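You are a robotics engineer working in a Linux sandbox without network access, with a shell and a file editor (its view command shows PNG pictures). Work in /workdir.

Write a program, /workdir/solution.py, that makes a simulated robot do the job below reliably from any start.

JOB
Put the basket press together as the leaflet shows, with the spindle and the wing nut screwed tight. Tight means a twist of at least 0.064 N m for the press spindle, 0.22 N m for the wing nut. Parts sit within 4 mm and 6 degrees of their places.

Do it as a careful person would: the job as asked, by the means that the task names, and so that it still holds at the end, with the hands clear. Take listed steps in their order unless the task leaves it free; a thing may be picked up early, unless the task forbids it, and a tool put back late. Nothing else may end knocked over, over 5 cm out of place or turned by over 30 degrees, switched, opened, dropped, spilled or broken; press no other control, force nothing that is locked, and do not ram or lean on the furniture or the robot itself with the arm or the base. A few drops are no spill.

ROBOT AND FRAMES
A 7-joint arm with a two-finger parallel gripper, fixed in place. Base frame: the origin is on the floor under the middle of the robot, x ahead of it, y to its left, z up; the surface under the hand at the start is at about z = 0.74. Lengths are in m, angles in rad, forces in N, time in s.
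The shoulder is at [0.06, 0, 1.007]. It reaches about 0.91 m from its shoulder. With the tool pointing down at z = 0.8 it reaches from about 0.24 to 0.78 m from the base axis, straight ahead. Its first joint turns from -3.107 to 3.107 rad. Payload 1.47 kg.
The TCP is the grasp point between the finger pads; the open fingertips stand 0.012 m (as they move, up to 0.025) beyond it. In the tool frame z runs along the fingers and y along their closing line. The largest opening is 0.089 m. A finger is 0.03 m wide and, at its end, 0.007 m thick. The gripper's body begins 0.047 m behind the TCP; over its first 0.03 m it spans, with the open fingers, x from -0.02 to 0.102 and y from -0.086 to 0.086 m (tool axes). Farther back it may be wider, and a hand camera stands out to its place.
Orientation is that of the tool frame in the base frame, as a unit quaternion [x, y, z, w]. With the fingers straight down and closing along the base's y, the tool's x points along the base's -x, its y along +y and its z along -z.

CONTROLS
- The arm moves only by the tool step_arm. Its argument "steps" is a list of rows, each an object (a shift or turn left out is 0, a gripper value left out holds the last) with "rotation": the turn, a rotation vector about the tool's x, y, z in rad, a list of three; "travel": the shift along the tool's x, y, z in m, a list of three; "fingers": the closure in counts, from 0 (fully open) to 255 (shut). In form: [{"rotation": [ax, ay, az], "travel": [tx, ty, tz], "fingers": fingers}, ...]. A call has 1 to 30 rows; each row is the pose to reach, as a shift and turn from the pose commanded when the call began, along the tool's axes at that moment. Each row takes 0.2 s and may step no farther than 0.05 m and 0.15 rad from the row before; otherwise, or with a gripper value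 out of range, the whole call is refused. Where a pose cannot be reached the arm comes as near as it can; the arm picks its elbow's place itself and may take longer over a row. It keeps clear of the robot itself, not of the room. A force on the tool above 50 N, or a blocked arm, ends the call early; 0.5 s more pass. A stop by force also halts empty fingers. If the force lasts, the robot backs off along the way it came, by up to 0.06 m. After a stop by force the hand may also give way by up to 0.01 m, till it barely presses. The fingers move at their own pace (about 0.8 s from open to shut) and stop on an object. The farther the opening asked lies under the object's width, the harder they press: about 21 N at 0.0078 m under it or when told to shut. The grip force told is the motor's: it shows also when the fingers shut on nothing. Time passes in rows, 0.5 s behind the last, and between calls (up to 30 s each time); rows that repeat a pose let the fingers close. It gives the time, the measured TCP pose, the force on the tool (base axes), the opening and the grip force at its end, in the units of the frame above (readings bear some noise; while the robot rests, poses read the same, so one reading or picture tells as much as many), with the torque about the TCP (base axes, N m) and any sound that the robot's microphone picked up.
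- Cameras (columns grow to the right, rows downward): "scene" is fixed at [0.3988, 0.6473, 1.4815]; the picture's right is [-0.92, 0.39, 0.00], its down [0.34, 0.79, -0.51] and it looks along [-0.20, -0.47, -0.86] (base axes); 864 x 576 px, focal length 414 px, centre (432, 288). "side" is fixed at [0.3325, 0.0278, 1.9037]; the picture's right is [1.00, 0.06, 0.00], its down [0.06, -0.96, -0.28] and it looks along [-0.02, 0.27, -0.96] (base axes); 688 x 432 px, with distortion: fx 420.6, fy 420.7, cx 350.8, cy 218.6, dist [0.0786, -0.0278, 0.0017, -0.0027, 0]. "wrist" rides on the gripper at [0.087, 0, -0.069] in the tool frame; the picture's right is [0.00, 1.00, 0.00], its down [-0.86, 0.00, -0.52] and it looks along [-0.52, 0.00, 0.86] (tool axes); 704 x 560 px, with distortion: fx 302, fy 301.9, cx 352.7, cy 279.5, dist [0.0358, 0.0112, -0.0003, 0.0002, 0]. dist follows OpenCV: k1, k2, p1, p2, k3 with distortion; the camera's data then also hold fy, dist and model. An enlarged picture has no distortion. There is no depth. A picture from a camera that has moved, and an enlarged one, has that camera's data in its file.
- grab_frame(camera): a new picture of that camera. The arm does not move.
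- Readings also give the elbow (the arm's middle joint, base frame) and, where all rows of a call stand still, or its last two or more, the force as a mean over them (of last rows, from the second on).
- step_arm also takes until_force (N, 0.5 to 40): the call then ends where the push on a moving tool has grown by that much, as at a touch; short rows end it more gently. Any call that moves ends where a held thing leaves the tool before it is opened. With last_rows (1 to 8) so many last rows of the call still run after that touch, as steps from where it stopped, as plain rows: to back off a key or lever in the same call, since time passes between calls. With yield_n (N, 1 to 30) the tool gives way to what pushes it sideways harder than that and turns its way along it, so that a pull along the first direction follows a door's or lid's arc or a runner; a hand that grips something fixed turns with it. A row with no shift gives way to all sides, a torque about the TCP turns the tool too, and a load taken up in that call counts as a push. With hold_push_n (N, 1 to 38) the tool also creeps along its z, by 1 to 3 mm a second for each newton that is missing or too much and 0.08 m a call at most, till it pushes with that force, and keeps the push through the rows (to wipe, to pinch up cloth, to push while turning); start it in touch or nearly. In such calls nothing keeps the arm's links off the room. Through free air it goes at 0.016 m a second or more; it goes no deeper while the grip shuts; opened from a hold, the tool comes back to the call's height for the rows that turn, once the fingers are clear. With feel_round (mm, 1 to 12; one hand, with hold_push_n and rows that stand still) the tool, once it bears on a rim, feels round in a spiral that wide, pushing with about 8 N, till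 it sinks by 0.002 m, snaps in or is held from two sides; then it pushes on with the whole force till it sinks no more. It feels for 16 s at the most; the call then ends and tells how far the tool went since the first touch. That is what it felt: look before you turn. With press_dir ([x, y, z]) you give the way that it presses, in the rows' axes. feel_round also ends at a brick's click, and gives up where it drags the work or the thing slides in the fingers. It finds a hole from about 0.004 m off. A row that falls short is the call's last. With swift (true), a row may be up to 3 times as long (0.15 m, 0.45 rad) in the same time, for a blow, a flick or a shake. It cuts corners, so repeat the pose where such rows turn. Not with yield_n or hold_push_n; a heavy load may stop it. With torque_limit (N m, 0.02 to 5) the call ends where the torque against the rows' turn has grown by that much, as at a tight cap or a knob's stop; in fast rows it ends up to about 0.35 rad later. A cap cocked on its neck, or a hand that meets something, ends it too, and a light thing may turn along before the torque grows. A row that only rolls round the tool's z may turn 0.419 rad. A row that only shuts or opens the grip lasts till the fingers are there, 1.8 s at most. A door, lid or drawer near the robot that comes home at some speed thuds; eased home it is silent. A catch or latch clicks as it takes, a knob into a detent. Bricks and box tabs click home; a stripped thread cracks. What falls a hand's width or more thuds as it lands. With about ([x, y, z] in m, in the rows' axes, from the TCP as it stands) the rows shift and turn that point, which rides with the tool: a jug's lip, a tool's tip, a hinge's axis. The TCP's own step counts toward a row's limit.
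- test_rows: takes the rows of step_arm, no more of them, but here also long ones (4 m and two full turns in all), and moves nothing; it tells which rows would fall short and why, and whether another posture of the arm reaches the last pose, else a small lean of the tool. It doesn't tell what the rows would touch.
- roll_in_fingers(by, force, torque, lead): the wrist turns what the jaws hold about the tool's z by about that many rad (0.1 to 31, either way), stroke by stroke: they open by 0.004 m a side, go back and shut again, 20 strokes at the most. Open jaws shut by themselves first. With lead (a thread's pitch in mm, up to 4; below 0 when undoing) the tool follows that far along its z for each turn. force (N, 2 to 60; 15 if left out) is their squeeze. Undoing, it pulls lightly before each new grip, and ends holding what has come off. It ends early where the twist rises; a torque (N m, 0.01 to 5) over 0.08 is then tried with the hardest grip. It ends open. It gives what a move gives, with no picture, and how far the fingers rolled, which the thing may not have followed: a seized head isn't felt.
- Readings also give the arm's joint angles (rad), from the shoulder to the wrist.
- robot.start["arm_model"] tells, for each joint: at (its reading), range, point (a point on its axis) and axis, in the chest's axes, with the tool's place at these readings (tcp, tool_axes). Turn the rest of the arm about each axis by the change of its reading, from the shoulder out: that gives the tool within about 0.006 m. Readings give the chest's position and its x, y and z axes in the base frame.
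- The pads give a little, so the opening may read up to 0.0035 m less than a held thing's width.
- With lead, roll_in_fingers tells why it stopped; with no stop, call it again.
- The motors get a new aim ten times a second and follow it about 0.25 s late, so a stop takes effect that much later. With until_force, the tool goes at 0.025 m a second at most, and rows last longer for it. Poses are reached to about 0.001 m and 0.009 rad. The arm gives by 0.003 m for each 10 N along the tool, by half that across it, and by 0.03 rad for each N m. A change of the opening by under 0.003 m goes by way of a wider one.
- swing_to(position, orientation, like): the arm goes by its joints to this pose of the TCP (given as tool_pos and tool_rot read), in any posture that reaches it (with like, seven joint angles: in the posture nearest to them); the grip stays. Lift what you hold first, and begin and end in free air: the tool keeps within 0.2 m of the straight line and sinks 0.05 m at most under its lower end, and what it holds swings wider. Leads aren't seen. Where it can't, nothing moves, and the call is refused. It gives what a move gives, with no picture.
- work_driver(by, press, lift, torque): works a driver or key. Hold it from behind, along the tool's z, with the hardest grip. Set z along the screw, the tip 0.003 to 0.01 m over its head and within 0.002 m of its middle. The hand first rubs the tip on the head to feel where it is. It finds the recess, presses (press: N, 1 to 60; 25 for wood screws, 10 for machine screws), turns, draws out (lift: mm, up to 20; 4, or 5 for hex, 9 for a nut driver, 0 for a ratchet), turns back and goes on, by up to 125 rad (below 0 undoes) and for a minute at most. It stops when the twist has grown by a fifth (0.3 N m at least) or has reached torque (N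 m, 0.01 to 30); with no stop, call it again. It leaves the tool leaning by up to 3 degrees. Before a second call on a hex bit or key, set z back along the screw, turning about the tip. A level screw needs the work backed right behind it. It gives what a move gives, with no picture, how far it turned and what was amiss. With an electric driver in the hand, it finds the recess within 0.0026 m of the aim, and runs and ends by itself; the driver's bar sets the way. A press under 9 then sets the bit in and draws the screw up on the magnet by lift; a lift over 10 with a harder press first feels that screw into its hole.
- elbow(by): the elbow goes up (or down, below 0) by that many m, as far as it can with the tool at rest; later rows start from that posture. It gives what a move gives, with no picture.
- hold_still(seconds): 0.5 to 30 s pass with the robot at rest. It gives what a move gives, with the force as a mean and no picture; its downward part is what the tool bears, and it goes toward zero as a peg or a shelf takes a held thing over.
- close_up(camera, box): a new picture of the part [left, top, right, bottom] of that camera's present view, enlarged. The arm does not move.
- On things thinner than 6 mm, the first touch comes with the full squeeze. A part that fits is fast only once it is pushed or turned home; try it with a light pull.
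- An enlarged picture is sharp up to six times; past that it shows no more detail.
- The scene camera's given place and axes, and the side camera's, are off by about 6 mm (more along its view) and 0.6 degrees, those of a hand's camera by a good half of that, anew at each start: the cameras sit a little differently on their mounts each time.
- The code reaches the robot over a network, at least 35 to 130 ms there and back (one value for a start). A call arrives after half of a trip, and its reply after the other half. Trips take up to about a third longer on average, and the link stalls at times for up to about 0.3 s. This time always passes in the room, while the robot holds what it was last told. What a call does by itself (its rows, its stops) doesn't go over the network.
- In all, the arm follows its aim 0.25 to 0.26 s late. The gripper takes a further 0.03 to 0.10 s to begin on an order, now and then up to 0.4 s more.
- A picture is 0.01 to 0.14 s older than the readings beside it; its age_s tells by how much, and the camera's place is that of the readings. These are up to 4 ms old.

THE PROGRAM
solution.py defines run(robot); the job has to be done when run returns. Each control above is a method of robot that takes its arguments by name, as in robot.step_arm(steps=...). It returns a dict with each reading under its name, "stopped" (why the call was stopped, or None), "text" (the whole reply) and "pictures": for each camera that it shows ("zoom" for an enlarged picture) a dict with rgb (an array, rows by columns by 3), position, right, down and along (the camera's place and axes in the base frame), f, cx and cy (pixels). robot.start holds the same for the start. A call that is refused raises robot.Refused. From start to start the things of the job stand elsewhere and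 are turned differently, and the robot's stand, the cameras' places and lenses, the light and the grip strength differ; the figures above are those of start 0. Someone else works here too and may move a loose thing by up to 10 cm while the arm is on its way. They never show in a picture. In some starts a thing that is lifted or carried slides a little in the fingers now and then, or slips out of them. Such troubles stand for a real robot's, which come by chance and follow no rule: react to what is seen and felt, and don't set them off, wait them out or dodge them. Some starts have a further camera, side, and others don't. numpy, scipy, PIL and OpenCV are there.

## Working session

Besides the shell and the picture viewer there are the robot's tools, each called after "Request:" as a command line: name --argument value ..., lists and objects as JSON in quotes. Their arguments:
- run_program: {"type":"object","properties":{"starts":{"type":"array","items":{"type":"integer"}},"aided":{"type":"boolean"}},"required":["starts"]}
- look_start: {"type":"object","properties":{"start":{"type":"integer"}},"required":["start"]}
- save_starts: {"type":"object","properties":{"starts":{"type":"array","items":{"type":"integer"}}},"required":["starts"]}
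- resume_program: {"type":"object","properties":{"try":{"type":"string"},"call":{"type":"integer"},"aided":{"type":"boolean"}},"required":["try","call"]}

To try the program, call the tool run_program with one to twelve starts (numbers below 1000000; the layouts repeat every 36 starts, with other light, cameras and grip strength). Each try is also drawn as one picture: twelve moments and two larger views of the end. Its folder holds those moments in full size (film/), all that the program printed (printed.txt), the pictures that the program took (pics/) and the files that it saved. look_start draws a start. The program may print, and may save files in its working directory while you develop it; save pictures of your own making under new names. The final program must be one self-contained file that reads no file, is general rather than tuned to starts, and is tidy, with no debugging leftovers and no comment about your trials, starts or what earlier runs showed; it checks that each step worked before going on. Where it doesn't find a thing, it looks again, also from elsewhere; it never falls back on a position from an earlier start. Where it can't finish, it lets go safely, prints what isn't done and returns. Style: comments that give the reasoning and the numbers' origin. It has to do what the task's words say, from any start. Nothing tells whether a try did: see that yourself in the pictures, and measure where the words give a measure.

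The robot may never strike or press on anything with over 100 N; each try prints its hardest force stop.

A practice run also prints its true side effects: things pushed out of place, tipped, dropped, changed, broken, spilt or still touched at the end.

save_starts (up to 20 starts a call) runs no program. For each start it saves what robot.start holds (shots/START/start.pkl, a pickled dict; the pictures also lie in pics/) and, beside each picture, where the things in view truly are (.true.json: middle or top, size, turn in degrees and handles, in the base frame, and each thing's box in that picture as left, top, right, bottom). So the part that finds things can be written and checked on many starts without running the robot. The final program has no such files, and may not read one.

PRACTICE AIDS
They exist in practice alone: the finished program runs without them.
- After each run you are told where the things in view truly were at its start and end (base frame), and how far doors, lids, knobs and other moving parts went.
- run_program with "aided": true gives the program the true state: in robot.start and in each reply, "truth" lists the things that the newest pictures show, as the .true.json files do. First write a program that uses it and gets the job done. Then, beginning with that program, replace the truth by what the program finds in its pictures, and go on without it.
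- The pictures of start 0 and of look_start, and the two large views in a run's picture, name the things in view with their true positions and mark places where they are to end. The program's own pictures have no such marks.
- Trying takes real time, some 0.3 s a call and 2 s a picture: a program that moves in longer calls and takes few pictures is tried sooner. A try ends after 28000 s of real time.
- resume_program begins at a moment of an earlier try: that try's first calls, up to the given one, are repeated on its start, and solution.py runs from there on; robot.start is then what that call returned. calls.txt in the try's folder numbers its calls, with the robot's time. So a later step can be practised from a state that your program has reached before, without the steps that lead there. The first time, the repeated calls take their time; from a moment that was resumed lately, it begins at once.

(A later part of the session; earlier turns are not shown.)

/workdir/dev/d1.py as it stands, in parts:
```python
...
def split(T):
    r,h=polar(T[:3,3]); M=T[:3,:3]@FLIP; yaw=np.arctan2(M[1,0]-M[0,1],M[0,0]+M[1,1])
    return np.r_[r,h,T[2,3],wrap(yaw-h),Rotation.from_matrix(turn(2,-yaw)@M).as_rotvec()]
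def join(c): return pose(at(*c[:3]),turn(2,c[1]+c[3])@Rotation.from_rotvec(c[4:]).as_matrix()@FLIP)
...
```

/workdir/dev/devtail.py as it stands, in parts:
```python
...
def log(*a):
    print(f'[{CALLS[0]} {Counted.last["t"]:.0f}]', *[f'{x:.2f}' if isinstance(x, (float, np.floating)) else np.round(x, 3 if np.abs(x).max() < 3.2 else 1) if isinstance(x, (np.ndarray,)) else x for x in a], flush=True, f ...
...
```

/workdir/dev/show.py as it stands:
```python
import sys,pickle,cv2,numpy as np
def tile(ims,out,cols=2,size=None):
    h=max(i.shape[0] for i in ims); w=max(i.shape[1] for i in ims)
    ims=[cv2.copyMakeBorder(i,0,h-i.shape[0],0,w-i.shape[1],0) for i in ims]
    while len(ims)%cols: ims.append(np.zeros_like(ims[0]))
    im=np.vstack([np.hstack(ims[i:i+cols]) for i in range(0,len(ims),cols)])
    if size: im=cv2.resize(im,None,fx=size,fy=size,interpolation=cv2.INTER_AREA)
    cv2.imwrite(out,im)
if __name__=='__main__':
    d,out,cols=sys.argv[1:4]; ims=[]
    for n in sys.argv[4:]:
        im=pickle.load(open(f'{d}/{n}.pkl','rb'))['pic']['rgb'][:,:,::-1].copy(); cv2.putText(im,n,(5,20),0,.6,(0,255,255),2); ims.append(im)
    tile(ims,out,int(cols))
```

Request:
run_program --starts '[32,0,1,3,10,19,20,24,28,29]'

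```text
start 32: the program ran to its end; ended at 90 s after 51 calls; force stops 0; side effects: none; picture: runs/017_start32/film.png
truly, at the start (base frame, m): press pan middle [0.6, 0.409, 0.773], turned 133.0 degrees; oak stave middle [0.219, 0.397, 0.801], turned -51.0 degrees; oak stave middle [0.248, 0.361, 0.801], turned -51.0 degrees; oak stave middle [0.277, 0.325, 0.801], turned -51.0 degrees; oak stave middle [0.305, 0.289, 0.801], turned -51.0 degrees; oak stave middle [0.334, 0.253, 0.801], turned -51.0 degrees; oak stave middle [0.363, 0.217, 0.801], turned -51.0 degrees; oak stave middle [0.269, 0.437, 0.801], turned -51.0 degrees; oak stave middle [0.298, 0.401, 0.801], turned -51.0 degrees; oak stave middle [0.327, 0.365, 0.801], turned -51.0 degrees; oak stave middle [0.355, 0.329, 0.801], turned -51.0 degrees; oak stave middle [0.384, 0.293, 0.801], turned -51.0 degrees; oak stave middle [0.413, 0.257, 0.801], turned -51.0 degrees; press hoop middle [0.238, 0.641, 0.747], turned -57.0 degrees; drain disc middle [0.883, 0.128, 0.752], turned -47.0 degrees; press follower middle [0.742, 0.243, 0.777], turned -109.0 degrees
truly, at the end (base frame, m): press pan middle [0.586, 0.393, 0.773], turned 124.0 degrees; oak stave middle [0.219, 0.397, 0.801], turned -51.0 degrees; oak stave middle [0.248, 0.361, 0.801], turned -51.0 degrees; oak stave middle [0.277, 0.325, 0.801], turned -51.0 degrees; oak stave middle [0.305, 0.289, 0.801], turned -51.0 degrees; oak stave middle [0.334, 0.253, 0.801], turned -51.0 degrees; oak stave middle [0.363, 0.217, 0.801], turned -51.0 degrees; oak stave middle [0.269, 0.437, 0.801], turned -51.0 degrees; oak stave middle [0.298, 0.401, 0.801], turned -51.0 degrees; oak stave middle [0.327, 0.365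, 0.801], turned -51.0 degrees; oak stave middle [0.355, 0.329, 0.801], turned -51.0 degrees; oak stave middle [0.384, 0.293, 0.801], turned -51.0 degrees; oak stave middle [0.413, 0.257, 0.801], turned -51.0 degrees; press hoop middle [0.238, 0.641, 0.747], turned -57.0 degrees; drain disc middle [0.581, 0.39, 0.797], turned -43.0 degrees; press follower middle [0.742, 0.243, 0.777], turned -109.0 degrees
Stopped: the stave stands where the hand can't take it. Not done: the staves, the hoop, the follower, the spindle, tightening the spindle, the blocks, the washer, the wing nut, tightening the wing nut, the last look

start 0: the program ran to its end; ended at 1001 s after 560 calls; force stops 0; side effects: none; picture: runs/017_start0/film.png
truly, at the start (base frame, m): press pan middle [0.359, 0.45, 0.773], turned -49.0 degrees; oak stave middle [-0.043, 0.647, 0.801], turned -43.0 degrees; oak stave middle [-0.009, 0.616, 0.801], turned -43.0 degrees; oak stave middle [0.025, 0.585, 0.801], turned -43.0 degrees; oak stave middle [0.059, 0.554, 0.801], turned -43.0 degrees; oak stave middle [0.093, 0.523, 0.801], turned -43.0 degrees; oak stave middle [0.127, 0.492, 0.801], turned -43.0 degrees; oak stave middle [0.001, 0.695, 0.801], turned -43.0 degrees; oak stave middle [0.034, 0.663, 0.801], turned -43.0 degrees; oak stave middle [0.068, 0.632, 0.801], turned -43.0 degrees; oak stave middle [0.102, 0.601, 0.801], turned -43.0 degrees; oak stave middle [0.136, 0.57, 0.801], turned -43.0 degrees; oak stave middle [0.17, 0.539, 0.801], turned -43.0 degrees; press hoop middle [0.166, 0.76, 0.747], turned 144.0 degrees; drain disc middle [0.775, 0.199, 0.752], turned -164.0 degrees; press follower middle [0.613, 0.318, 0.777], turned 129.0 degrees
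truly, at the end (base frame, m): press pan middle [0.359, 0.45, 0.773], turned -49.0 degrees; oak stave middle [0.377, 0.394, 0.84], turned -169.0 degrees; oak stave middle [0.406, 0.409, 0.84], turned -139.0 degrees; oak stave middle [0.424, 0.435, 0.84], turned -109.0 degrees; oak stave middle [0.426, 0.467, 0.84], turned -79.0 degrees; oak stave middle [0.385, 0.514, 0.84], turned 161.0 degrees; oak stave middle [0.412, 0.496, 0.84], turned -49.0 degrees; oak stave middle [0.318, 0.415, 0.84], turned -49.0 degrees; oak stave middle [0.345, 0.397, 0.84], turned 161.0 degrees; oak stave middle [0.304, 0.443, 0.84], turned -79.0 degrees; oak stave middle [0.306, 0.476, 0.84], turned -109.0 degrees; oak stave middle [0.324, 0.502, 0.84], turned -139.0 degrees; oak stave middle [0.352, 0.516, 0.84], turned -169.0 degrees; press hoop middle [0.365, 0.456, 0.886], turned 131.0 degrees; drain disc middle [0.365, 0.456, 0.797], turned -123.0 degrees; press follower middle [0.365, 0.454, 0.846], turned -144.0 degrees
The press is put together.

start 1: the program ran to its end; ended at 62 s after 35 calls; force stops 0; side effects: none; picture: runs/017_start1/film.png
truly, at the start (base frame, m): press pan middle [0.515, -0.298, 0.773], turned -80.0 degrees; oak stave middle [0.354, 0.106, 0.801], turned -95.0 degrees; oak stave middle [0.349, 0.06, 0.801], turned -95.0 degrees; oak stave middle [0.345, 0.014, 0.801], turned -95.0 degrees; oak stave middle [0.341, -0.032, 0.801], turned -95.0 degrees; oak stave middle [0.337, -0.077, 0.801], turned -95.0 degrees; oak stave middle [0.332, -0.123, 0.801], turned -95.0 degrees; oak stave middle [0.417, 0.1, 0.801], turned -95.0 degrees; oak stave middle [0.413, 0.054, 0.801], turned -95.0 degrees; oak stave middle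 [0.409, 0.008, 0.801], turned -95.0 degrees; oak stave middle [0.405, -0.038, 0.801], turned -95.0 degrees; oak stave middle [0.4, -0.083, 0.801], turned -95.0 degrees; oak stave middle [0.396, -0.129, 0.801], turned -95.0 degrees; press hoop middle [0.615, -0.053, 0.747], turned 168.0 degrees; drain disc middle [0.546, -0.684, 0.752], turned -83.0 degrees; press follower middle [0.545, -0.536, 0.777], turned -17.0 degrees
truly, at the end (base frame, m): press pan middle [0.515, -0.298, 0.773], turned -80.0 degrees; oak stave middle [0.354, 0.106, 0.801], turned -95.0 degrees; oak stave middle [0.349, 0.06, 0.801], turned -95.0 degrees; oak stave middle [0.345, 0.014, 0.801], turned -95.0 degrees; oak stave middle [0.341, -0.032, 0.801], turned -95.0 degrees; oak stave middle [0.337, -0.077, 0.801], turned -95.0 degrees; oak stave middle [0.332, -0.123, 0.801], turned -95.0 degrees; oak stave middle [0.417, 0.1, 0.801], turned -95.0 degrees; oak stave middle [0.413, 0.054, 0.801], turned -95.0 degrees; oak stave middle [0.409, 0.008, 0.801], turned -95.0 degrees; oak stave middle [0.405, -0.038, 0.801], turned -95.0 degrees; oak stave middle [0.4, -0.083, 0.801], turned -95.0 degrees; oak stave middle [0.396, -0.129, 0.801], turned -95.0 degrees; press hoop middle [0.615, -0.053, 0.747], turned 168.0 degrees; drain disc middle [0.626, -0.628, 0.752], turned -84.0 degrees; press follower middle [0.545, -0.536, 0.777], turned -17.0 degrees
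drain disc: the fingers missed the drain disc
Stopped: the drain disc stands where the hand can't take it. Not done: the drain disc, the staves, the hoop, the follower, the spindle, tightening the spindle, the blocks, the washer, the wing nut, tightening the wing nut, the last look

start 3: the program ran to its end; ended at 52 s after 22 calls; force stops 0; side effects: bp pan is still touched; picture: runs/017_start3/film.png
truly, at the start (base frame, m): press pan middle [0.607, 0.378, 0.773], turned 132.0 degrees; oak stave middle [0.162, 0.34, 0.801], turned -36.0 degrees; oak stave middle [0.199, 0.313, 0.801], turned -36.0 degrees; oak stave middle [0.236, 0.286, 0.801], turned -36.0 degrees; oak stave middle [0.274, 0.259, 0.801], turned -36.0 degrees; oak stave middle [0.311, 0.232, 0.801], turned -36.0 degrees; oak stave middle [0.348, 0.205, 0.801], turned -36.0 degrees; oak stave middle [0.2, 0.392, 0.801], turned -36.0 degrees; oak stave middle [0.237, 0.365, 0.801], turned -36.0 degrees; oak stave middle [0.274, 0.338, 0.801], turned -36.0 degrees; oak stave middle [0.311, 0.311, 0.801], turned -36.0 degrees; oak stave middle [0.349, 0.284, 0.801], turned -36.0 degrees; oak stave middle [0.386, 0.257, 0.801], turned -36.0 degrees; press hoop middle [0.358, 0.526, 0.747], turned -78.0 degrees; drain disc middle [0.891, 0.045, 0.752], turned 141.0 degrees; press follower middle [0.739, 0.175, 0.777], turned -53.0 degrees
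truly, at the end (base frame, m): press pan middle [0.607, 0.378, 0.773], turned 132.0 degrees; oak stave middle [0.162, 0.34, 0.801], turned -36.0 degrees; oak stave middle [0.199, 0.313, 0.801], turned -36.0 degrees; oak stave middle [0.236, 0.286, 0.801], turned -36.0 degrees; oak stave middle [0.274, 0.259, 0.801], turned -36.0 degrees; oak stave middle [0.311, 0.232, 0.801], turned -36.0 degrees; oak stave middle [0.348, 0.205, 0.801], turned -36.0 degrees; oak stave middle [0.2, 0.392, 0.801], turned -36.0 degrees; oak stave middle [0.237, 0.365, 0.801], turned -36.0 degrees; oak stave middle [0.274, 0.338, 0.801], turned -36.0 degrees; oak stave middle [0.311, 0.311, 0.801], turned -36.0 degrees; oak stave middle [0.349, 0.284, 0.801], turned -36.0 degrees; oak stave middle [0.386, 0.257, 0.801], turned -36.0 degrees; press hoop middle [0.358, 0.526, 0.747], turned -78.0 degrees; drain disc middle [0.891, 0.045, 0.752], turned 141.0 degrees; press follower middle [0.739, 0.175, 0.777], turned -53.0 degrees
Stopped: stopped in row 4: the force on the tool changed by as much as was asked; the commanded pose now lies on the row's line, as far along as the tool got. Not done: the pan, the drain disc, the staves, the hoop, the follower, the spindle, tightening the spindle, the blocks, the washer, the wing nut, tightening the wing nut, the last look

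start 10: the program ran to its end; ended at 444 s after 259 calls; force stops 0; side effects: none; picture: runs/017_start10/film.png
truly, at the start (base frame, m): press pan middle [0.366, 0.445, 0.773], turned -45.0 degrees; oak stave middle [-0.016, 0.684, 0.801], turned -61.0 degrees; oak stave middle [0.006, 0.644, 0.801], turned -61.0 degrees; oak stave middle [0.028, 0.604, 0.801], turned -61.0 degrees; oak stave middle [0.05, 0.563, 0.801], turned -61.0 degrees; oak stave middle [0.073, 0.523, 0.801], turned -61.0 degrees; oak stave middle [0.095, 0.483, 0.801], turned -61.0 degrees; oak stave middle [0.04, 0.715, 0.801], turned -61.0 degrees; oak stave middle [0.062, 0.675, 0.801], turned -61.0 degrees; oak stave middle [0.084, 0.634, 0.801], turned -61.0 degrees; oak stave middle [0.106, 0.594, 0.801], turned -61.0 degrees; oak stave middle [0.129, 0.554, 0.801], turned -61.0 degrees; oak stave middle [0.151, 0.514, 0.801], turned -61.0 degrees; press hoop middle [0.279, 0.689, 0.747], turned -23.0 degrees; drain disc middle [0.652, 0.257, 0.752], turned 51.0 degrees; press follower middle [0.554, 0.362, 0.777], turned -38.0 degrees
truly, at the end (base frame, m): press pan middle [0.366, 0.445, 0.773], turned -45.0 degrees; oak stave middle [0.356, 0.39, 0.84], turned 165.0 degrees; oak stave middle [0.388, 0.39, 0.84], turned -165.0 degrees; oak stave middle [0.415, 0.406, 0.84], turned -135.0 degrees; oak stave middle [0.432, 0.434, 0.84], turned -105.0 degrees; oak stave middle [0.432, 0.466, 0.84], turned -75.0 degrees; oak stave middle [0.416, 0.494, 0.84], turned -45.0 degrees; oak stave middle [0.328, 0.406, 0.84], turned -45.0 degrees; oak stave middle [0.312, 0.435, 0.84], turned -75.0 degrees; oak stave middle [0.312, 0.466, 0.84], turned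 -106.0 degrees; oak stave middle [0.329, 0.494, 0.84], turned -135.0 degrees; oak stave middle [0.357, 0.51, 0.84], turned -165.0 degrees; oak stave middle [0.388, 0.51, 0.84], turned 165.0 degrees; press hoop middle [0.279, 0.689, 0.747], turned -23.0 degrees; drain disc middle [0.373, 0.45, 0.797], turned 79.0 degrees; press follower middle [0.554, 0.362, 0.777], turned -38.0 degrees
Stopped: the hoop stands where the hand can't take it. Not done: the hoop, the follower, the spindle, tightening the spindle, the blocks, the washer, the wing nut, tightening the wing nut, the last look

start 19: the program ran to its end; ended at 991 s after 540 calls; force stops 0; side effects: none; picture: runs/017_start19/film.png
truly, at the start (base frame, m): press pan middle [0.592, 0.211, 0.773], turned -88.0 degrees; oak stave middle [0.342, 0.525, 0.801], turned -90.0 degrees; oak stave middle [0.342, 0.479, 0.801], turned -90.0 degrees; oak stave middle [0.342, 0.433, 0.801], turned -90.0 degrees; oak stave middle [0.342, 0.387, 0.801], turned -90.0 degrees; oak stave middle [0.342, 0.341, 0.801], turned -90.0 degrees; oak stave middle [0.342, 0.295, 0.801], turned -90.0 degrees; oak stave middle [0.406, 0.525, 0.801], turned -90.0 degrees; oak stave middle [0.406, 0.479, 0.801], turned -90.0 degrees; oak stave middle [0.406, 0.433, 0.801], turned -90.0 degrees; oak stave middle [0.406, 0.387, 0.801], turned -90.0 degrees; oak stave middle [0.406, 0.341, 0.801], turned -90.0 degrees; oak stave middle [0.406, 0.295, 0.801], turned -90.0 degrees; press hoop middle [0.733, 0.442, 0.747], turned -6.0 degrees; drain disc middle [0.611, -0.126, 0.752], turned 174.0 degrees; press follower middle [0.637, 0.021, 0.777], turned -101.0 degrees
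truly, at the end (base frame, m): press pan middle [0.592, 0.211, 0.773], turned -88.0 degrees; oak stave middle [0.539, 0.209, 0.84], turned -88.0 degrees; oak stave middle [0.546, 0.24, 0.84], turned -118.0 degrees; oak stave middle [0.633, 0.159, 0.84], turned -147.0 degrees; oak stave middle [0.655, 0.182, 0.84], turned -117.0 degrees; oak stave middle [0.662, 0.214, 0.84], turned -88.0 degrees; oak stave middle [0.652, 0.244, 0.84], turned 122.0 degrees; oak stave middle [0.548, 0.178, 0.84], turned 123.0 degrees; oak stave middle [0.571, 0.156, 0.84], turned 152.0 degrees; oak stave middle [0.603, 0.149, 0.84], turned -178.0 degrees; oak stave middle [0.567, 0.263, 0.84], turned -148.0 degrees; oak stave middle [0.598, 0.273, 0.84], turned -178.0 degrees; oak stave middle [0.629, 0.266, 0.84], turned 152.0 degrees; press hoop middle [0.599, 0.211, 0.886], turned 93.0 degrees; drain disc middle [0.6, 0.211, 0.797], turned -109.0 degrees; press follower middle [0.6, 0.211, 0.846], turned 6.0 degrees
The press is put together.

start 20: the program ran to its end; ended at 1048 s after 590 calls; force stops 0; side effects: none; picture: runs/017_start20/film.png
truly, at the start (base frame, m): press pan middle [0.541, 0.27, 0.773], turned 135.0 degrees; oak stave middle [0.149, 0.422, 0.801], turned -41.0 degrees; oak stave middle [0.184, 0.392, 0.801], turned -41.0 degrees; oak stave middle [0.219, 0.361, 0.801], turned -41.0 degrees; oak stave middle [0.254, 0.331, 0.801], turned -41.0 degrees; oak stave middle [0.289, 0.301, 0.801], turned -41.0 degrees; oak stave middle [0.323, 0.271, 0.801], turned -41.0 degrees; oak stave middle [0.191, 0.47, 0.801], turned -41.0 degrees; oak stave middle [0.226, 0.44, 0.801], turned -41.0 degrees; oak stave middle [0.261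, 0.41, 0.801], turned -41.0 degrees; oak stave middle [0.296, 0.38, 0.801], turned -41.0 degrees; oak stave middle [0.331, 0.35, 0.801], turned -41.0 degrees; oak stave middle [0.365, 0.32, 0.801], turned -41.0 degrees; press hoop middle [0.342, 0.579, 0.747], turned 67.0 degrees; drain disc middle [0.862, 0.076, 0.752], turned 29.0 degrees; press follower middle [0.75, 0.185, 0.777], turned -65.0 degrees
truly, at the end (base frame, m): press pan middle [0.541, 0.27, 0.773], turned 135.0 degrees; oak stave middle [0.519, 0.324, 0.84], turned -165.0 degrees; oak stave middle [0.579, 0.22, 0.84], turned -135.0 degrees; oak stave middle [0.551, 0.324, 0.84], turned 165.0 degrees; oak stave middle [0.595, 0.248, 0.84], turned -104.0 degrees; oak stave middle [0.579, 0.308, 0.84], turned 135.0 degrees; oak stave middle [0.595, 0.28, 0.84], turned 105.0 degrees; oak stave middle [0.475, 0.248, 0.84], turned -75.0 degrees; oak stave middle [0.492, 0.22, 0.84], turned 135.0 degrees; oak stave middle [0.475, 0.28, 0.84], turned -105.0 degrees; oak stave middle [0.519, 0.204, 0.84], turned 165.0 degrees; oak stave middle [0.492, 0.308, 0.84], turned 45.0 degrees; oak stave middle [0.552, 0.204, 0.84], turned 15.0 degrees; press hoop middle [0.535, 0.265, 0.886], turned -45.0 degrees; drain disc middle [0.536, 0.264, 0.797], turned 73.0 degrees; press follower middle [0.536, 0.264, 0.846], turned -5.0 degrees
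drain disc: stopped in row 8: the held thing left the tool; the commanded pose is now the measured one
drain disc: stopped in row 7: the held thing left the tool; the commanded pose is now the measured one
stave: the stave doesn't go down
The press is put together.

start 24: the program ran to its end; ended at 1045 s after 581 calls; force stops 0; side effects: none; picture: runs/017_start24/film.png
truly, at the start (base frame, m): press pan middle [0.571, 0.361, 0.773], turned -64.0 degrees; oak stave middle [0.145, 0.519, 0.801], turned -41.0 degrees; oak stave middle [0.18, 0.489, 0.801], turned -41.0 degrees; oak stave middle [0.215, 0.459, 0.801], turned -41.0 degrees; oak stave middle [0.25, 0.429, 0.801], turned -41.0 degrees; oak stave middle [0.285, 0.399, 0.801], turned -41.0 degrees; oak stave middle [0.319, 0.369, 0.801], turned -41.0 degrees; oak stave middle [0.187, 0.567, 0.801], turned -41.0 degrees; oak stave middle [0.221, 0.537, 0.801], turned -41.0 degrees; oak stave middle [0.256, 0.507, 0.801], turned -41.0 degrees; oak stave middle [0.291, 0.477, 0.801], turned -41.0 degrees; oak stave middle [0.326, 0.447, 0.801], turned -41.0 degrees; oak stave middle [0.361, 0.418, 0.801], turned -41.0 degrees; press hoop middle [0.362, 0.62, 0.747], turned 117.0 degrees; drain disc middle [0.853, 0.164, 0.752], turned 39.0 degrees; press follower middle [0.732, 0.23, 0.777], turned -39.0 degrees
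truly, at the end (base frame, m): press pan middle [0.571, 0.361, 0.773], turned -64.0 degrees; oak stave middle [0.527, 0.399, 0.84], turned -124.0 degrees; oak stave middle [0.629, 0.33, 0.84], turned -124.0 degrees; oak stave middle [0.583, 0.426, 0.84], turned 176.0 degrees; oak stave middle [0.64, 0.36, 0.84], turned -95.0 degrees; oak stave middle [0.614, 0.416, 0.84], turned 146.0 degrees; oak stave middle [0.634, 0.392, 0.84], turned -64.0 degrees; oak stave middle [0.523, 0.337, 0.84], turned -64.0 degrees; oak stave middle [0.544, 0.313, 0.84], turned 146.0 degrees; oak stave middle [0.517, 0.369, 0.84], turned -94.0 degrees; oak stave middle [0.574, 0.303, 0.84], turned 176.0 degrees; oak stave middle [0.606, 0.309, 0.84], turned -154.0 degrees; oak stave middle [0.552, 0.42, 0.84], turned 26.0 degrees; press hoop middle [0.578, 0.365, 0.886], turned 116.0 degrees; drain disc middle [0.579, 0.365, 0.797], turned 65.0 degrees; press follower middle [0.578, 0.365, 0.846], turned -20.0 degrees
follower: stopped in row 9: the held thing left the tool; the commanded pose is now the measured one
The press is put together.

start 28: the program crashed; ended at 89 s after 46 calls; force stops 0; side effects: bp stave2 is still touched; picture: runs/017_start28/film.png
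truly, at the start (base frame, m): press pan middle [0.482, -0.3, 0.773], turned -90.0 degrees; oak stave middle [0.308, 0.08, 0.801], turned -86.0 degrees; oak stave middle [0.311, 0.034, 0.801], turned -86.0 degrees; oak stave middle [0.314, -0.012, 0.801], turned -86.0 degrees; oak stave middle [0.318, -0.058, 0.801], turned -86.0 degrees; oak stave middle [0.321, -0.104, 0.801], turned -86.0 degrees; oak stave middle [0.324, -0.15, 0.801], turned -86.0 degrees; oak stave middle [0.372, 0.084, 0.801], turned -86.0 degrees; oak stave middle [0.375, 0.038, 0.801], turned -86.0 degrees; oak stave middle [0.378, -0.008, 0.801], turned -86.0 degrees; oak stave middle [0.381, -0.054, 0.801], turned -86.0 degrees; oak stave middle [0.385, -0.099, 0.801], turned -86.0 degrees; oak stave middle [0.388, -0.145, 0.801], turned -86.0 degrees; press hoop middle [0.595, -0.062, 0.747], turned -164.0 degrees; drain disc middle [0.539, -0.706, 0.752], turned 90.0 degrees; press follower middle [0.56, -0.551, 0.777], turned 48.0 degrees
truly, at the end (base frame, m): press pan middle [0.482, -0.3, 0.773], turned -90.0 degrees; oak stave middle [0.308, 0.08, 0.801], turned -86.0 degrees; oak stave middle [0.509, -0.181, 0.947], turned 124.0 degrees; oak stave middle [0.315, -0.012, 0.801], turned -86.0 degrees; oak stave middle [0.318, -0.058, 0.801], turned -86.0 degrees; oak stave middle [0.321, -0.104, 0.801], turned -86.0 degrees; oak stave middle [0.324, -0.15, 0.801], turned -86.0 degrees; oak stave middle [0.372, 0.084, 0.801], turned -86.0 degrees; oak stave middle [0.375, 0.038, 0.801], turned -86.0 degrees; oak stave middle [0.378, -0.008, 0.801], turned -86.0 degrees; oak stave middle [0.382, -0.054, 0.801], turned -86.0 degrees; oak stave middle [0.385, -0.099, 0.801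], turned -86.0 degrees; oak stave middle [0.388, -0.145, 0.801], turned -86.0 degrees; press hoop middle [0.595, -0.062, 0.747], turned -164.0 degrees; drain disc middle [0.49, -0.299, 0.797], turned 120.0 degrees; press follower middle [0.56, -0.551, 0.777], turned 48.0 degrees
Traceback (most recent call last):
  File "solution.py", line 1550, in run
    step()
    ~~~~^^
  File "solution.py", line 1457, in fit_staves
    self.fit(stave, [Goal(bench.pan, socket @ spin(yaw), SOCKET_TOP - FLOOR) for yaw in (0, PI)])
    ~~~~~~~~^^^^^^^^^^^^^^^^^^^^^^^^^^^^^^^^^^^^^^^^^^^^^^^^^^^^^^^^^^^^^^^^^^^^^^^^^^^^^^^^^^^^^
  File "solution.py", line 1405, in fit
    goal = self.aim(goals if tries <= 3 else [])
  File "solution.py", line 1316, in aim
    self.travel(self.hold_at(goal, top + 0.02 + SAG - pose_of(goal)[2, 3]))
    ~~~~~~~~~~~^^^^^^^^^^^^^^^^^^^^^^^^^^^^^^^^^^^^^^^^^^^^^^^^^^^^^^^^^^^^
  File "solution.py", line 1134, in travel
    self.expect(arm.follow([eased(one, arm.pivot) for one in swung(corners, 0.004)]))
                ~~~~~~~~~~^^^^^^^^^^^^^^^^^^^^^^^^^^^^^^^^^^^^^^^^^^^^^^^^^^^^^^^^^^
  File "solution.py", line 885, in follow
    if self.step([inverse(self.pose) @ T for T in rows[first:first + 30]], **how):
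       ~~~~~~~~~^^^^^^^^^^^^^^^^^^^^^^^^^^^^^^^^^^^^^^^^^^^^^^^^^^^^^^^^^^^^^^^^^
  File "solution.py", line 874, in step
    return self.read(self.robot.step_arm(steps=steps, **how))
                     ~~~~~~~~~~~~~~~~~~~^^^^^^^^^^^^^^^^^^^^
  File "solution.py", line 1569, in call
    r = getattr(s._r, name)(**kw); CALLS[0] += 1
Refused: row 1 steps farther than a row can; nothing moved

start 29: the program ran to its end; ended at 612 s after 322 calls; force stops 0; side effects: none; picture: runs/017_start29/film.png
truly, at the start (base frame, m): press pan middle [0.441, 0.112, 0.773], turned 94.0 degrees; oak stave middle [0.477, 0.561, 0.801], turned -106.0 degrees; oak stave middle [0.464, 0.516, 0.801], turned -106.0 degrees; oak stave middle [0.451, 0.472, 0.801], turned -106.0 degrees; oak stave middle [0.438, 0.428, 0.801], turned -106.0 degrees; oak stave middle [0.426, 0.384, 0.801], turned -106.0 degrees; oak stave middle [0.413, 0.34, 0.801], turned -106.0 degrees; oak stave middle [0.538, 0.543, 0.801], turned -106.0 degrees; oak stave middle [0.525, 0.499, 0.801], turned -106.0 degrees; oak stave middle [0.513, 0.454, 0.801], turned -106.0 degrees; oak stave middle [0.5, 0.41, 0.801], turned -106.0 degrees; oak stave middle [0.487, 0.366, 0.801], turned -106.0 degrees; oak stave middle [0.474, 0.322, 0.801], turned -106.0 degrees; press hoop middle [0.704, 0.334, 0.747], turned 75.0 degrees; drain disc middle [0.59, -0.2, 0.752], turned -115.0 degrees; press follower middle [0.66, 0.129, 0.777], turned -47.0 degrees
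truly, at the end (base frame, m): press pan middle [0.441, 0.112, 0.773], turned 94.0 degrees; oak stave middle [0.381, 0.077, 0.84], turned 124.0 degrees; oak stave middle [0.406, 0.056, 0.84], turned 154.0 degrees; oak stave middle [0.437, 0.05, 0.84], turned -176.0 degrees; oak stave middle [0.467, 0.06, 0.84], turned -146.0 degrees; oak stave middle [0.489, 0.084, 0.84], turned -116.0 degrees; oak stave middle [0.494, 0.116, 0.84], turned -86.0 degrees; oak stave middle [0.371, 0.107, 0.84], turned -86.0 degrees; oak stave middle [0.377, 0.139, 0.84], turned -116.0 degrees; oak stave middle [0.398, 0.163, 0.84], turned -146.0 degrees; oak stave middle [0.428, 0.173, 0.84], turned -176.0 degrees; oak stave middle [0.46, 0.167, 0.84], turned 154.0 degrees; oak stave middle [0.485, 0.146, 0.84], turned 124.0 degrees; press hoop middle [0.433, 0.111, 0.886], turned 94.0 degrees; drain disc middle [0.433, 0.112, 0.797], turned -82.0 degrees; press follower middle [0.433, 0.112, 0.846], turned -58.0 degrees
Stopped: the fingers missed the spindle. Not done: tightening the spindle, the blocks, the washer, the wing nut, tightening the wing nut, the last look
```

```bash
cd /workdir; for s in 32 3 1; do echo "--- $s"; cut -c1-190 runs/017_start$s/log.txt | tail -12; done; echo --- 29; tail -8 runs/017_start29/log.txt | cut -c1-190; echo --- 10; tail -3 runs/017_start10/log.txt | cut -c1-190; echo; grep -h -B4 -A3 MISHAP runs/017_start2[04]/log.txt | cut -c1-190
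```

```text
--- 32
[32 63] take drain disc [0.883 0.126 0.74 ] pick [ 0.825  0.149  0.774  0.375  0.    -0.628  0.   ] place [ 0.641  0.641  0.819 -0.053  0.    -0.628  0.   ] pan
[35 70] track drain disc 0.84 [-0.581  0.307] 0.00
[40 77] gripped 27.30 [-0.479 -0.757  0.067] [-0.4, 0.0, -0.1]
[41 78] way 0.90
[43 81] in hand drain disc 0.95 [-0.719  0.209  1.601] [-0.05   0.68  -0.022] 27.30
[43 81] track pan 0.79 [-0.647  0.32 ] 0.00
[48 88] lowered False -2.10 [1.247 0.755] [-0.2, 0.4, -2.0]
[51 90] track pan 0.84 [0.432 0.128] 0.00
[51 90] measure drain disc 0.89 [ 0.5  0.8 -8.8] [-0.728  0.794  0.022]
[51 90] NOT SEATED
[51 90] == step the staves q [ 0.8  0.4 -0.2  2.1  0.2  0.  -0.1]
[51 90] == fit stave q [ 0.8  0.4 -0.2  2.1  0.2  0.  -0.1]
--- 3
[18 43] == step the pan q [ 0.7  0.5 -0.1  1.4  0.   0.9 -0. ]
[18 43] take pan [0.602 0.373 0.74 ] pick [ 0.653  0.752  0.812 -0.021  0.     0.    -0.   ] place [ 0.62   0.76   0.812 -0.029  0.     0.    -0.   ] None
[21 49] track pan 0.93 [-0.138 -0.275] -0.00
--- 1
[18 39] == step the pan q [-1.1  0.1  0.5  2.  -0.1  0.8  0.1]
[18 39] == step the drain disc q [-1.1  0.1  0.5  2.  -0.1  0.8  0.1]
[18 39] == fit drain disc q [-1.1  0.1  0.5  2.  -0.1  0.8  0.1]
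[18 39] take drain disc [ 0.545 -0.685  0.74 ] pick [ 0.831 -0.957  0.774  0.171 -0.    -0.628 -0.   ] place [ 0.542 -0.571  0.819 -0.045 -0.    -0.628  0.   ] pan
[21 47] track drain disc 0.85 [1.24  0.159] 0.00
[26 54] gripped 16.30 [ 0.652 -0.228  0.704] [0.1, 0.2, 0.5]
[27 55] MISHAP drain disc the fingers missed the drain disc 46.10 [ 0.541 -0.679  0.775] [-0.8, -0.2, -0.4]
[27 55] == mishap q [-1.1  1.3  0.3  0.8 -0.3  0.4 -0.1]
[30 57] == fit drain disc q [-1.1  1.2  0.3  0.9 -0.3  0.5 -0.1]
[30 57] take drain disc [ 0.546 -0.684  0.74 ] pick [ 0.831 -0.955  0.774  0.17  -0.    -0.628 -0.   ] place [ 0.542 -0.571  0.819 -0.045 -0.    -0.628  0.   ] pan
[33 59] track drain disc 0.01 [-3.153  2.143] 0.00
--- 29
[311 600] rolled -9.50 0]]
fingers rolled: 19.199
strokes: 7 None
[313 602] track pan 0.71 [-0.226  0.432] -0.00
[313 602] measure spindle 0.81 [ 0.089  0.114 -0.271] [0.014 0.083 0.001]
[313 602] take spindle [0.433 0.112 0.771] pick [ 0.389  0.292  0.936  0.035  0.     0.    -0.   ] place [ 0.389  0.292  0.936  0.035  0.     0.    -0.   ] pan
[316 606] track pan 0.63 [-0.039  0.314] 0.00
[321 611] gripped 4.20 [ 0.5 -0.2 91.8] [0.6, 0.6, -0.3]
--- 10
[259 444] measure stave 0.75 [-0.131  0.057  1.138] [ 0.096 -0.118  0.035]
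[259 444] == step the hoop q [ 0.5  0.1  0.5  2.   0.1  1.  -1.4]
[259 444] == fit hoop q [ 0.5  0.1  0.5  2.   0.1  1.  -1.4]

[21 44] track drain disc 0.81 [-1.236  0.081] 0.00
[25 50] gripped 27.10 [0.172 0.131 0.168] [0.3, 0.2, 0.8]
[26 51] way 0.88
[27 53] !! step_arm ['stopped in row 8: the held thing left the tool; the commanded pose is now the measured one']
[27 53] MISHAP drain disc stopped in row 8: the held thing left the tool; the commanded pose is now the measured one 15.90 [0.685 0.105 0.877] [1.1, 2.2, 0.3]
[27 53] == mishap q [ 0.3  0.4 -0.2  2.  -0.3  0.3  0.6]
[33 58] == fit drain disc q [ 0.2  0.2 -0.1  1.5  0.   0.9  0. ]
[33 58] take drain disc [0.867 0.068 0.74 ] pick [ 0.804  0.087  0.774 -0.348 -0.    -0.489  0.   ] place [ 0.538  0.508  0.819  0.016  0.    -0.489 -0.   ] pan
[36 62] track drain disc 0.78 [-1.462 -0.059] 0.00
[39 68] gripped 27.20 [-0.373  0.658  0.111] [-0.1, 0.1, 0.4]
[40 69] way 0.88
[41 71] !! step_arm ['stopped in row 7: the held thing left the tool; the commanded pose is now the measured one']
[41 71] MISHAP drain disc stopped in row 7: the held thing left the tool; the commanded pose is now the measured one 16.10 [0.709 0.094 0.878] [0.9, 1.6, 0.4]
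[41 71] == mishap q [ 0.4  0.5 -0.2  1.9 -0.2  0.3  0.5]
[47 76] == fit drain disc q [ 0.3  0.3 -0.1  1.4  0.1  0.9 -0. ]
[47 76] take drain disc [0.876 0.075 0.74 ] pick [ 0.813  0.095  0.774 -0.357  0.    -0.489  0.   ] place [ 0.538  0.508  0.819  0.016  0.    -0.489 -0.   ] pan
--
[159 262] pushed None 5.68 [ 0.142 -0.187] [1.4, -0.5, -0.5]
[160 264] pushed None 3.19 [ 0.518 -0.182] [-2.9, -1.4, 7.3]
[161 265] pushed None 3.21 [ 0.584 -0.164] [-1.3, -0.3, 7.2]
[162 265] in hand stave 0.50 [-0.096  0.069 -0.062] [ 0.104 -0.065 -0.024] 12.00
[162 265] MISHAP stave the stave doesn't go down 12.00 [0.576 0.218 0.861] [-1.3, -0.3, 7.2]
[162 265] == mishap q [ 0.5  0.4 -0.1  1.8  0.   0.9 -0.4]
[165 267] == fit stave q [ 0.5  0.4 -0.1  1.8  0.   1.  -0.4]
[165 267] way 1.00
--
[289 497] track follower 0.82 [-0.012 -0.068] 0.00
[294 504] gripped 41.70 [ 0.307  0.39  -0.643] [0.7, 0.3, -0.5]
[295 505] way 1.01
[296 508] !! step_arm ['heard: thud', 'stopped in row 9: the held thing left the tool; the commanded pose is now the measured one']
[296 508] MISHAP follower stopped in row 9: the held thing left the tool; the commanded pose is now the measured one 29.60 [0.586 0.358 1.006] [-0.8, 1.3, -0.2]
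[296 508] == mishap q [ 0.5  0.6  0.2  1.1 -0.1  1.5  0.2]
[302 512] == fit follower q [ 0.4  0.2  0.2  1.6 -0.1  0.9  0. ]
[302 512] take follower [0.724 0.235 0.74 ] pick [ 0.705  0.341  0.818 -0.079  0.     0.     0.   ] place [ 0.634  0.613  0.887 -0.162  0.     0.     0.   ] pan
```

```bash
cd /workdir; cat > dev/slides.py <<'EOF'
import sys,glob,re,numpy as np
for d in sorted(glob.glob(f'/workdir/runs/{sys.argv[1]}_start*')):
    o=[];low=[]
    for l in open(d+'/log.txt'):
        m=re.match(r'\[(\d+) (\d+)\] in hand (.*?) (-?\d\.\d\d) \[(.*?)\] \[(.*?)\] ([\d.]+)',l)
        if m:
            p=np.array(m[5].split(),float); r=np.array(m[6].split(),float)
            if abs(p[2])>2.5 or abs(r).max()>1.5 or float(m[4])<.6: o.append(f'{m[3][:5]}@{m[1]} s{m[4]} z{p[2]:.0f} r{r[1]:.0f} w{float(m[7]):.0f}')
        if 'NOT SEATED' in l: low.append('NOTSEATED '+prev[:90].strip())
        if '!!' in l: low.append(l[:170].strip())
        prev=l
    print(d.split('_')[-1],'; '.join(o)); [print('    ',x) for x in low[:6]]
EOF
python3 dev/slides.py 017
```

```text
start0 
     [336 655] !! roll_in_fingers ['mean force: [0.07, -0.32, -0.12]', 'fingers rolled: 6.702', 'strokes: 5', 'stopped: the twist at the wrist rose to the torque asked for']
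start1 
start10 
start19 spind@304 s0.66 z-1 r-2 w16; wing @391 s0.82 z4 r-10 w30; wing @393 s0.75 z-1 r2 w30
     [329 654] !! roll_in_fingers ['mean force: [-0.01, -0.22, 0.1]', 'fingers rolled: 6.877', 'strokes: 5', 'stopped: the twist at the wrist rose to the torque asked for']
start20 stave@162 s0.50 z-0 r-0 w12; stave@167 s0.81 z3 r0 w12; stave@256 s0.83 z33 r0 w12; block@388 s0.78 z-1 r2 w52
     [27 53] !! step_arm ['stopped in row 8: the held thing left the tool; the commanded pose is now the measured one']
     [41 71] !! step_arm ['stopped in row 7: the held thing left the tool; the commanded pose is now the measured one']
     [375 706] !! roll_in_fingers ['mean force: [-0.09, 0.18, -0.19]', 'fingers rolled: 6.44', 'strokes: 5', 'stopped: the twist at the wrist rose to the torque asked for']
start24 stave@111 s0.67 z0 r-5 w12; spind@330 s0.69 z19 r-1 w16
     [296 508] !! step_arm ['heard: thud', 'stopped in row 9: the held thing left the tool; the commanded pose is now the measured one']
     [360 695] !! roll_in_fingers ['mean force: [-0.04, 0.12, 0.05]', 'fingers rolled: 6.178', 'strokes: 5', 'stopped: the twist at the wrist rose to the torque asked for']
start28 
start29 stave@137 s0.80 z3 r0 w12; stave@172 s0.81 z3 r0 w12; stave@241 s0.82 z4 r-0 w12
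start3 
start32 
     NOTSEATED [51 90] measure drain disc 0.89 [ 0.5  0.8 -8.8] [-0.728  0.794  0.022]
```

```bash
cd /workdir; head -8 runs/017_start32/log.txt | cut -c1-190; tail -14 runs/017_start29/log.txt | head -7 | cut -c1-190; sed -n '/^\[24[5-9] /,/^\[262 /p' runs/017_start20/log.txt | cut -c1-170 | head -16; python3 - <<'EOF'
import cv2,glob,sys
sys.path.insert(0,'dev')
from show import tile
def last(d,n,k='zoom'): return sorted(glob.glob(f'runs/{d}/pics/*_{k}.png'),key=lambda f:int(f.split('/')[-1].split('_')[0]))[-n]
fs=[last('017_start32',3),last('017_start32',1),last('017_start3',1),last('017_start1',1),last('017_start10',1),last('017_start29',1)]
tile([cv2.imread(f) for f in fs],'dev/a.jpg',3,.62); print(fs)
EOF
```

```text
[18 39] == step the pan q [ 0.6  0.5 -0.   1.4  0.   0.9 -0. ]
[18 39] take pan [0.594 0.403 0.74 ] pick [ 0.661  0.5    0.812 -0.013  0.     0.     0.   ] place [ 0.617  0.489  0.812 -0.003  0.     0.    -0.   ] None
[21 45] track pan 0.93 [-0.196  0.353] 0.00
[26 52] gripped 8.30 [-1.25   1.945 -1.187] [-1.5, 1.9, -0.2]
[27 55] dragged None [8.4, 11.1, -1.0] [8.1 6.8 4.8]
[30 59] track pan 0.41 [5.7 4.2] -0.05
[32 63] == step the drain disc q [ 0.6  0.1  0.   1.6 -0.   0.9  0. ]
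[32 63] == fit drain disc q [ 0.6  0.1  0.   1.6 -0.   0.9  0. ]
[302 528] track pan 0.69 [0.147 0.039] 0.00
[302 528] measure spindle 0.75 [-0.027 -0.015 -1.351] [ 0.006 -0.197 -0.   ]
[302 528] == step tightening the spindle q [ 0.1 -0.3  0.2  2.2  0.1  1.3 -0.1]
[302 528] take spindle [0.433 0.112 0.78 ] pick [0.39  0.292 0.945 0.038 0.    0.    0.   ] place [0.39  0.292 0.945 0.038 0.    0.    0.   ] pan
[305 531] track pan 0.59 [-0.072 -0.317] -0.00
[310 539] gripped 15.70 [ 0.725  0.491 -0.235] [-0.8, 2.4, 0.2]
[311 600] rolled -9.50 0]]
[245 405] track pan 0.77 [ 0.255 -0.188] -0.00
[245 405] measure stave 0.70 [ 0.119  0.146 -0.07 ] [ 0.01  -0.151 -0.183]
[245 405] == fit stave q [ 0.5  0.1 -0.   2.   0.   1.1  0.7]
[245 405] take stave [0.262 0.41  0.746] pick [ 0.456  1.104  0.819  1.323  0.     0.    -0.   ] place [ 0.498  0.587  0.858  0.723  0.     0.    -0.   ] pan
[248 411] track rack 0.71 [-0.364  0.495] 0.00
[253 419] gripped 12.20 [ 0.056  0.149 -0.463] [0.9, -0.8, 0.2]
[254 421] way 1.00
[256 424] in hand stave 0.83 [ 0.   0.6 33.1] [-0.051  0.057  0.125] 12.20
[256 424] track pan 0.67 [ 0.556 -0.021] 0.00
[256 424] way 1.04
[258 426] in hand stave 0.89 [ 0.065 -0.045  0.026] [ 0.026 -0.014  0.091] 12.20
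[258 426] track pan 0.66 [-0.366  0.274] -0.00
[263 436] lowered False -0.06 [ 0.17  -0.449] [-0.8, 0.3, 4.2]
[266 438] track pan 0.74 [0.27  0.133] -0.00
[266 438] measure stave 0.76 [-0.132  0.111  0.436] [ 0.191 -0.022  0.012]
[266 438] == fit stave q [ 0.4  0.1  0.2  2.  -0.   1.1 -0.7]
['runs/017_start32/pics/045_zoom.png', 'runs/017_start32/pics/064_zoom.png', 'runs/017_start3/pics/028_zoom.png', 'runs/017_start1/pics/042_zoom.png', 'runs/017_start10/pics/297_zoom.png', 'runs/017_start29/pics/360_zoom.png']
```

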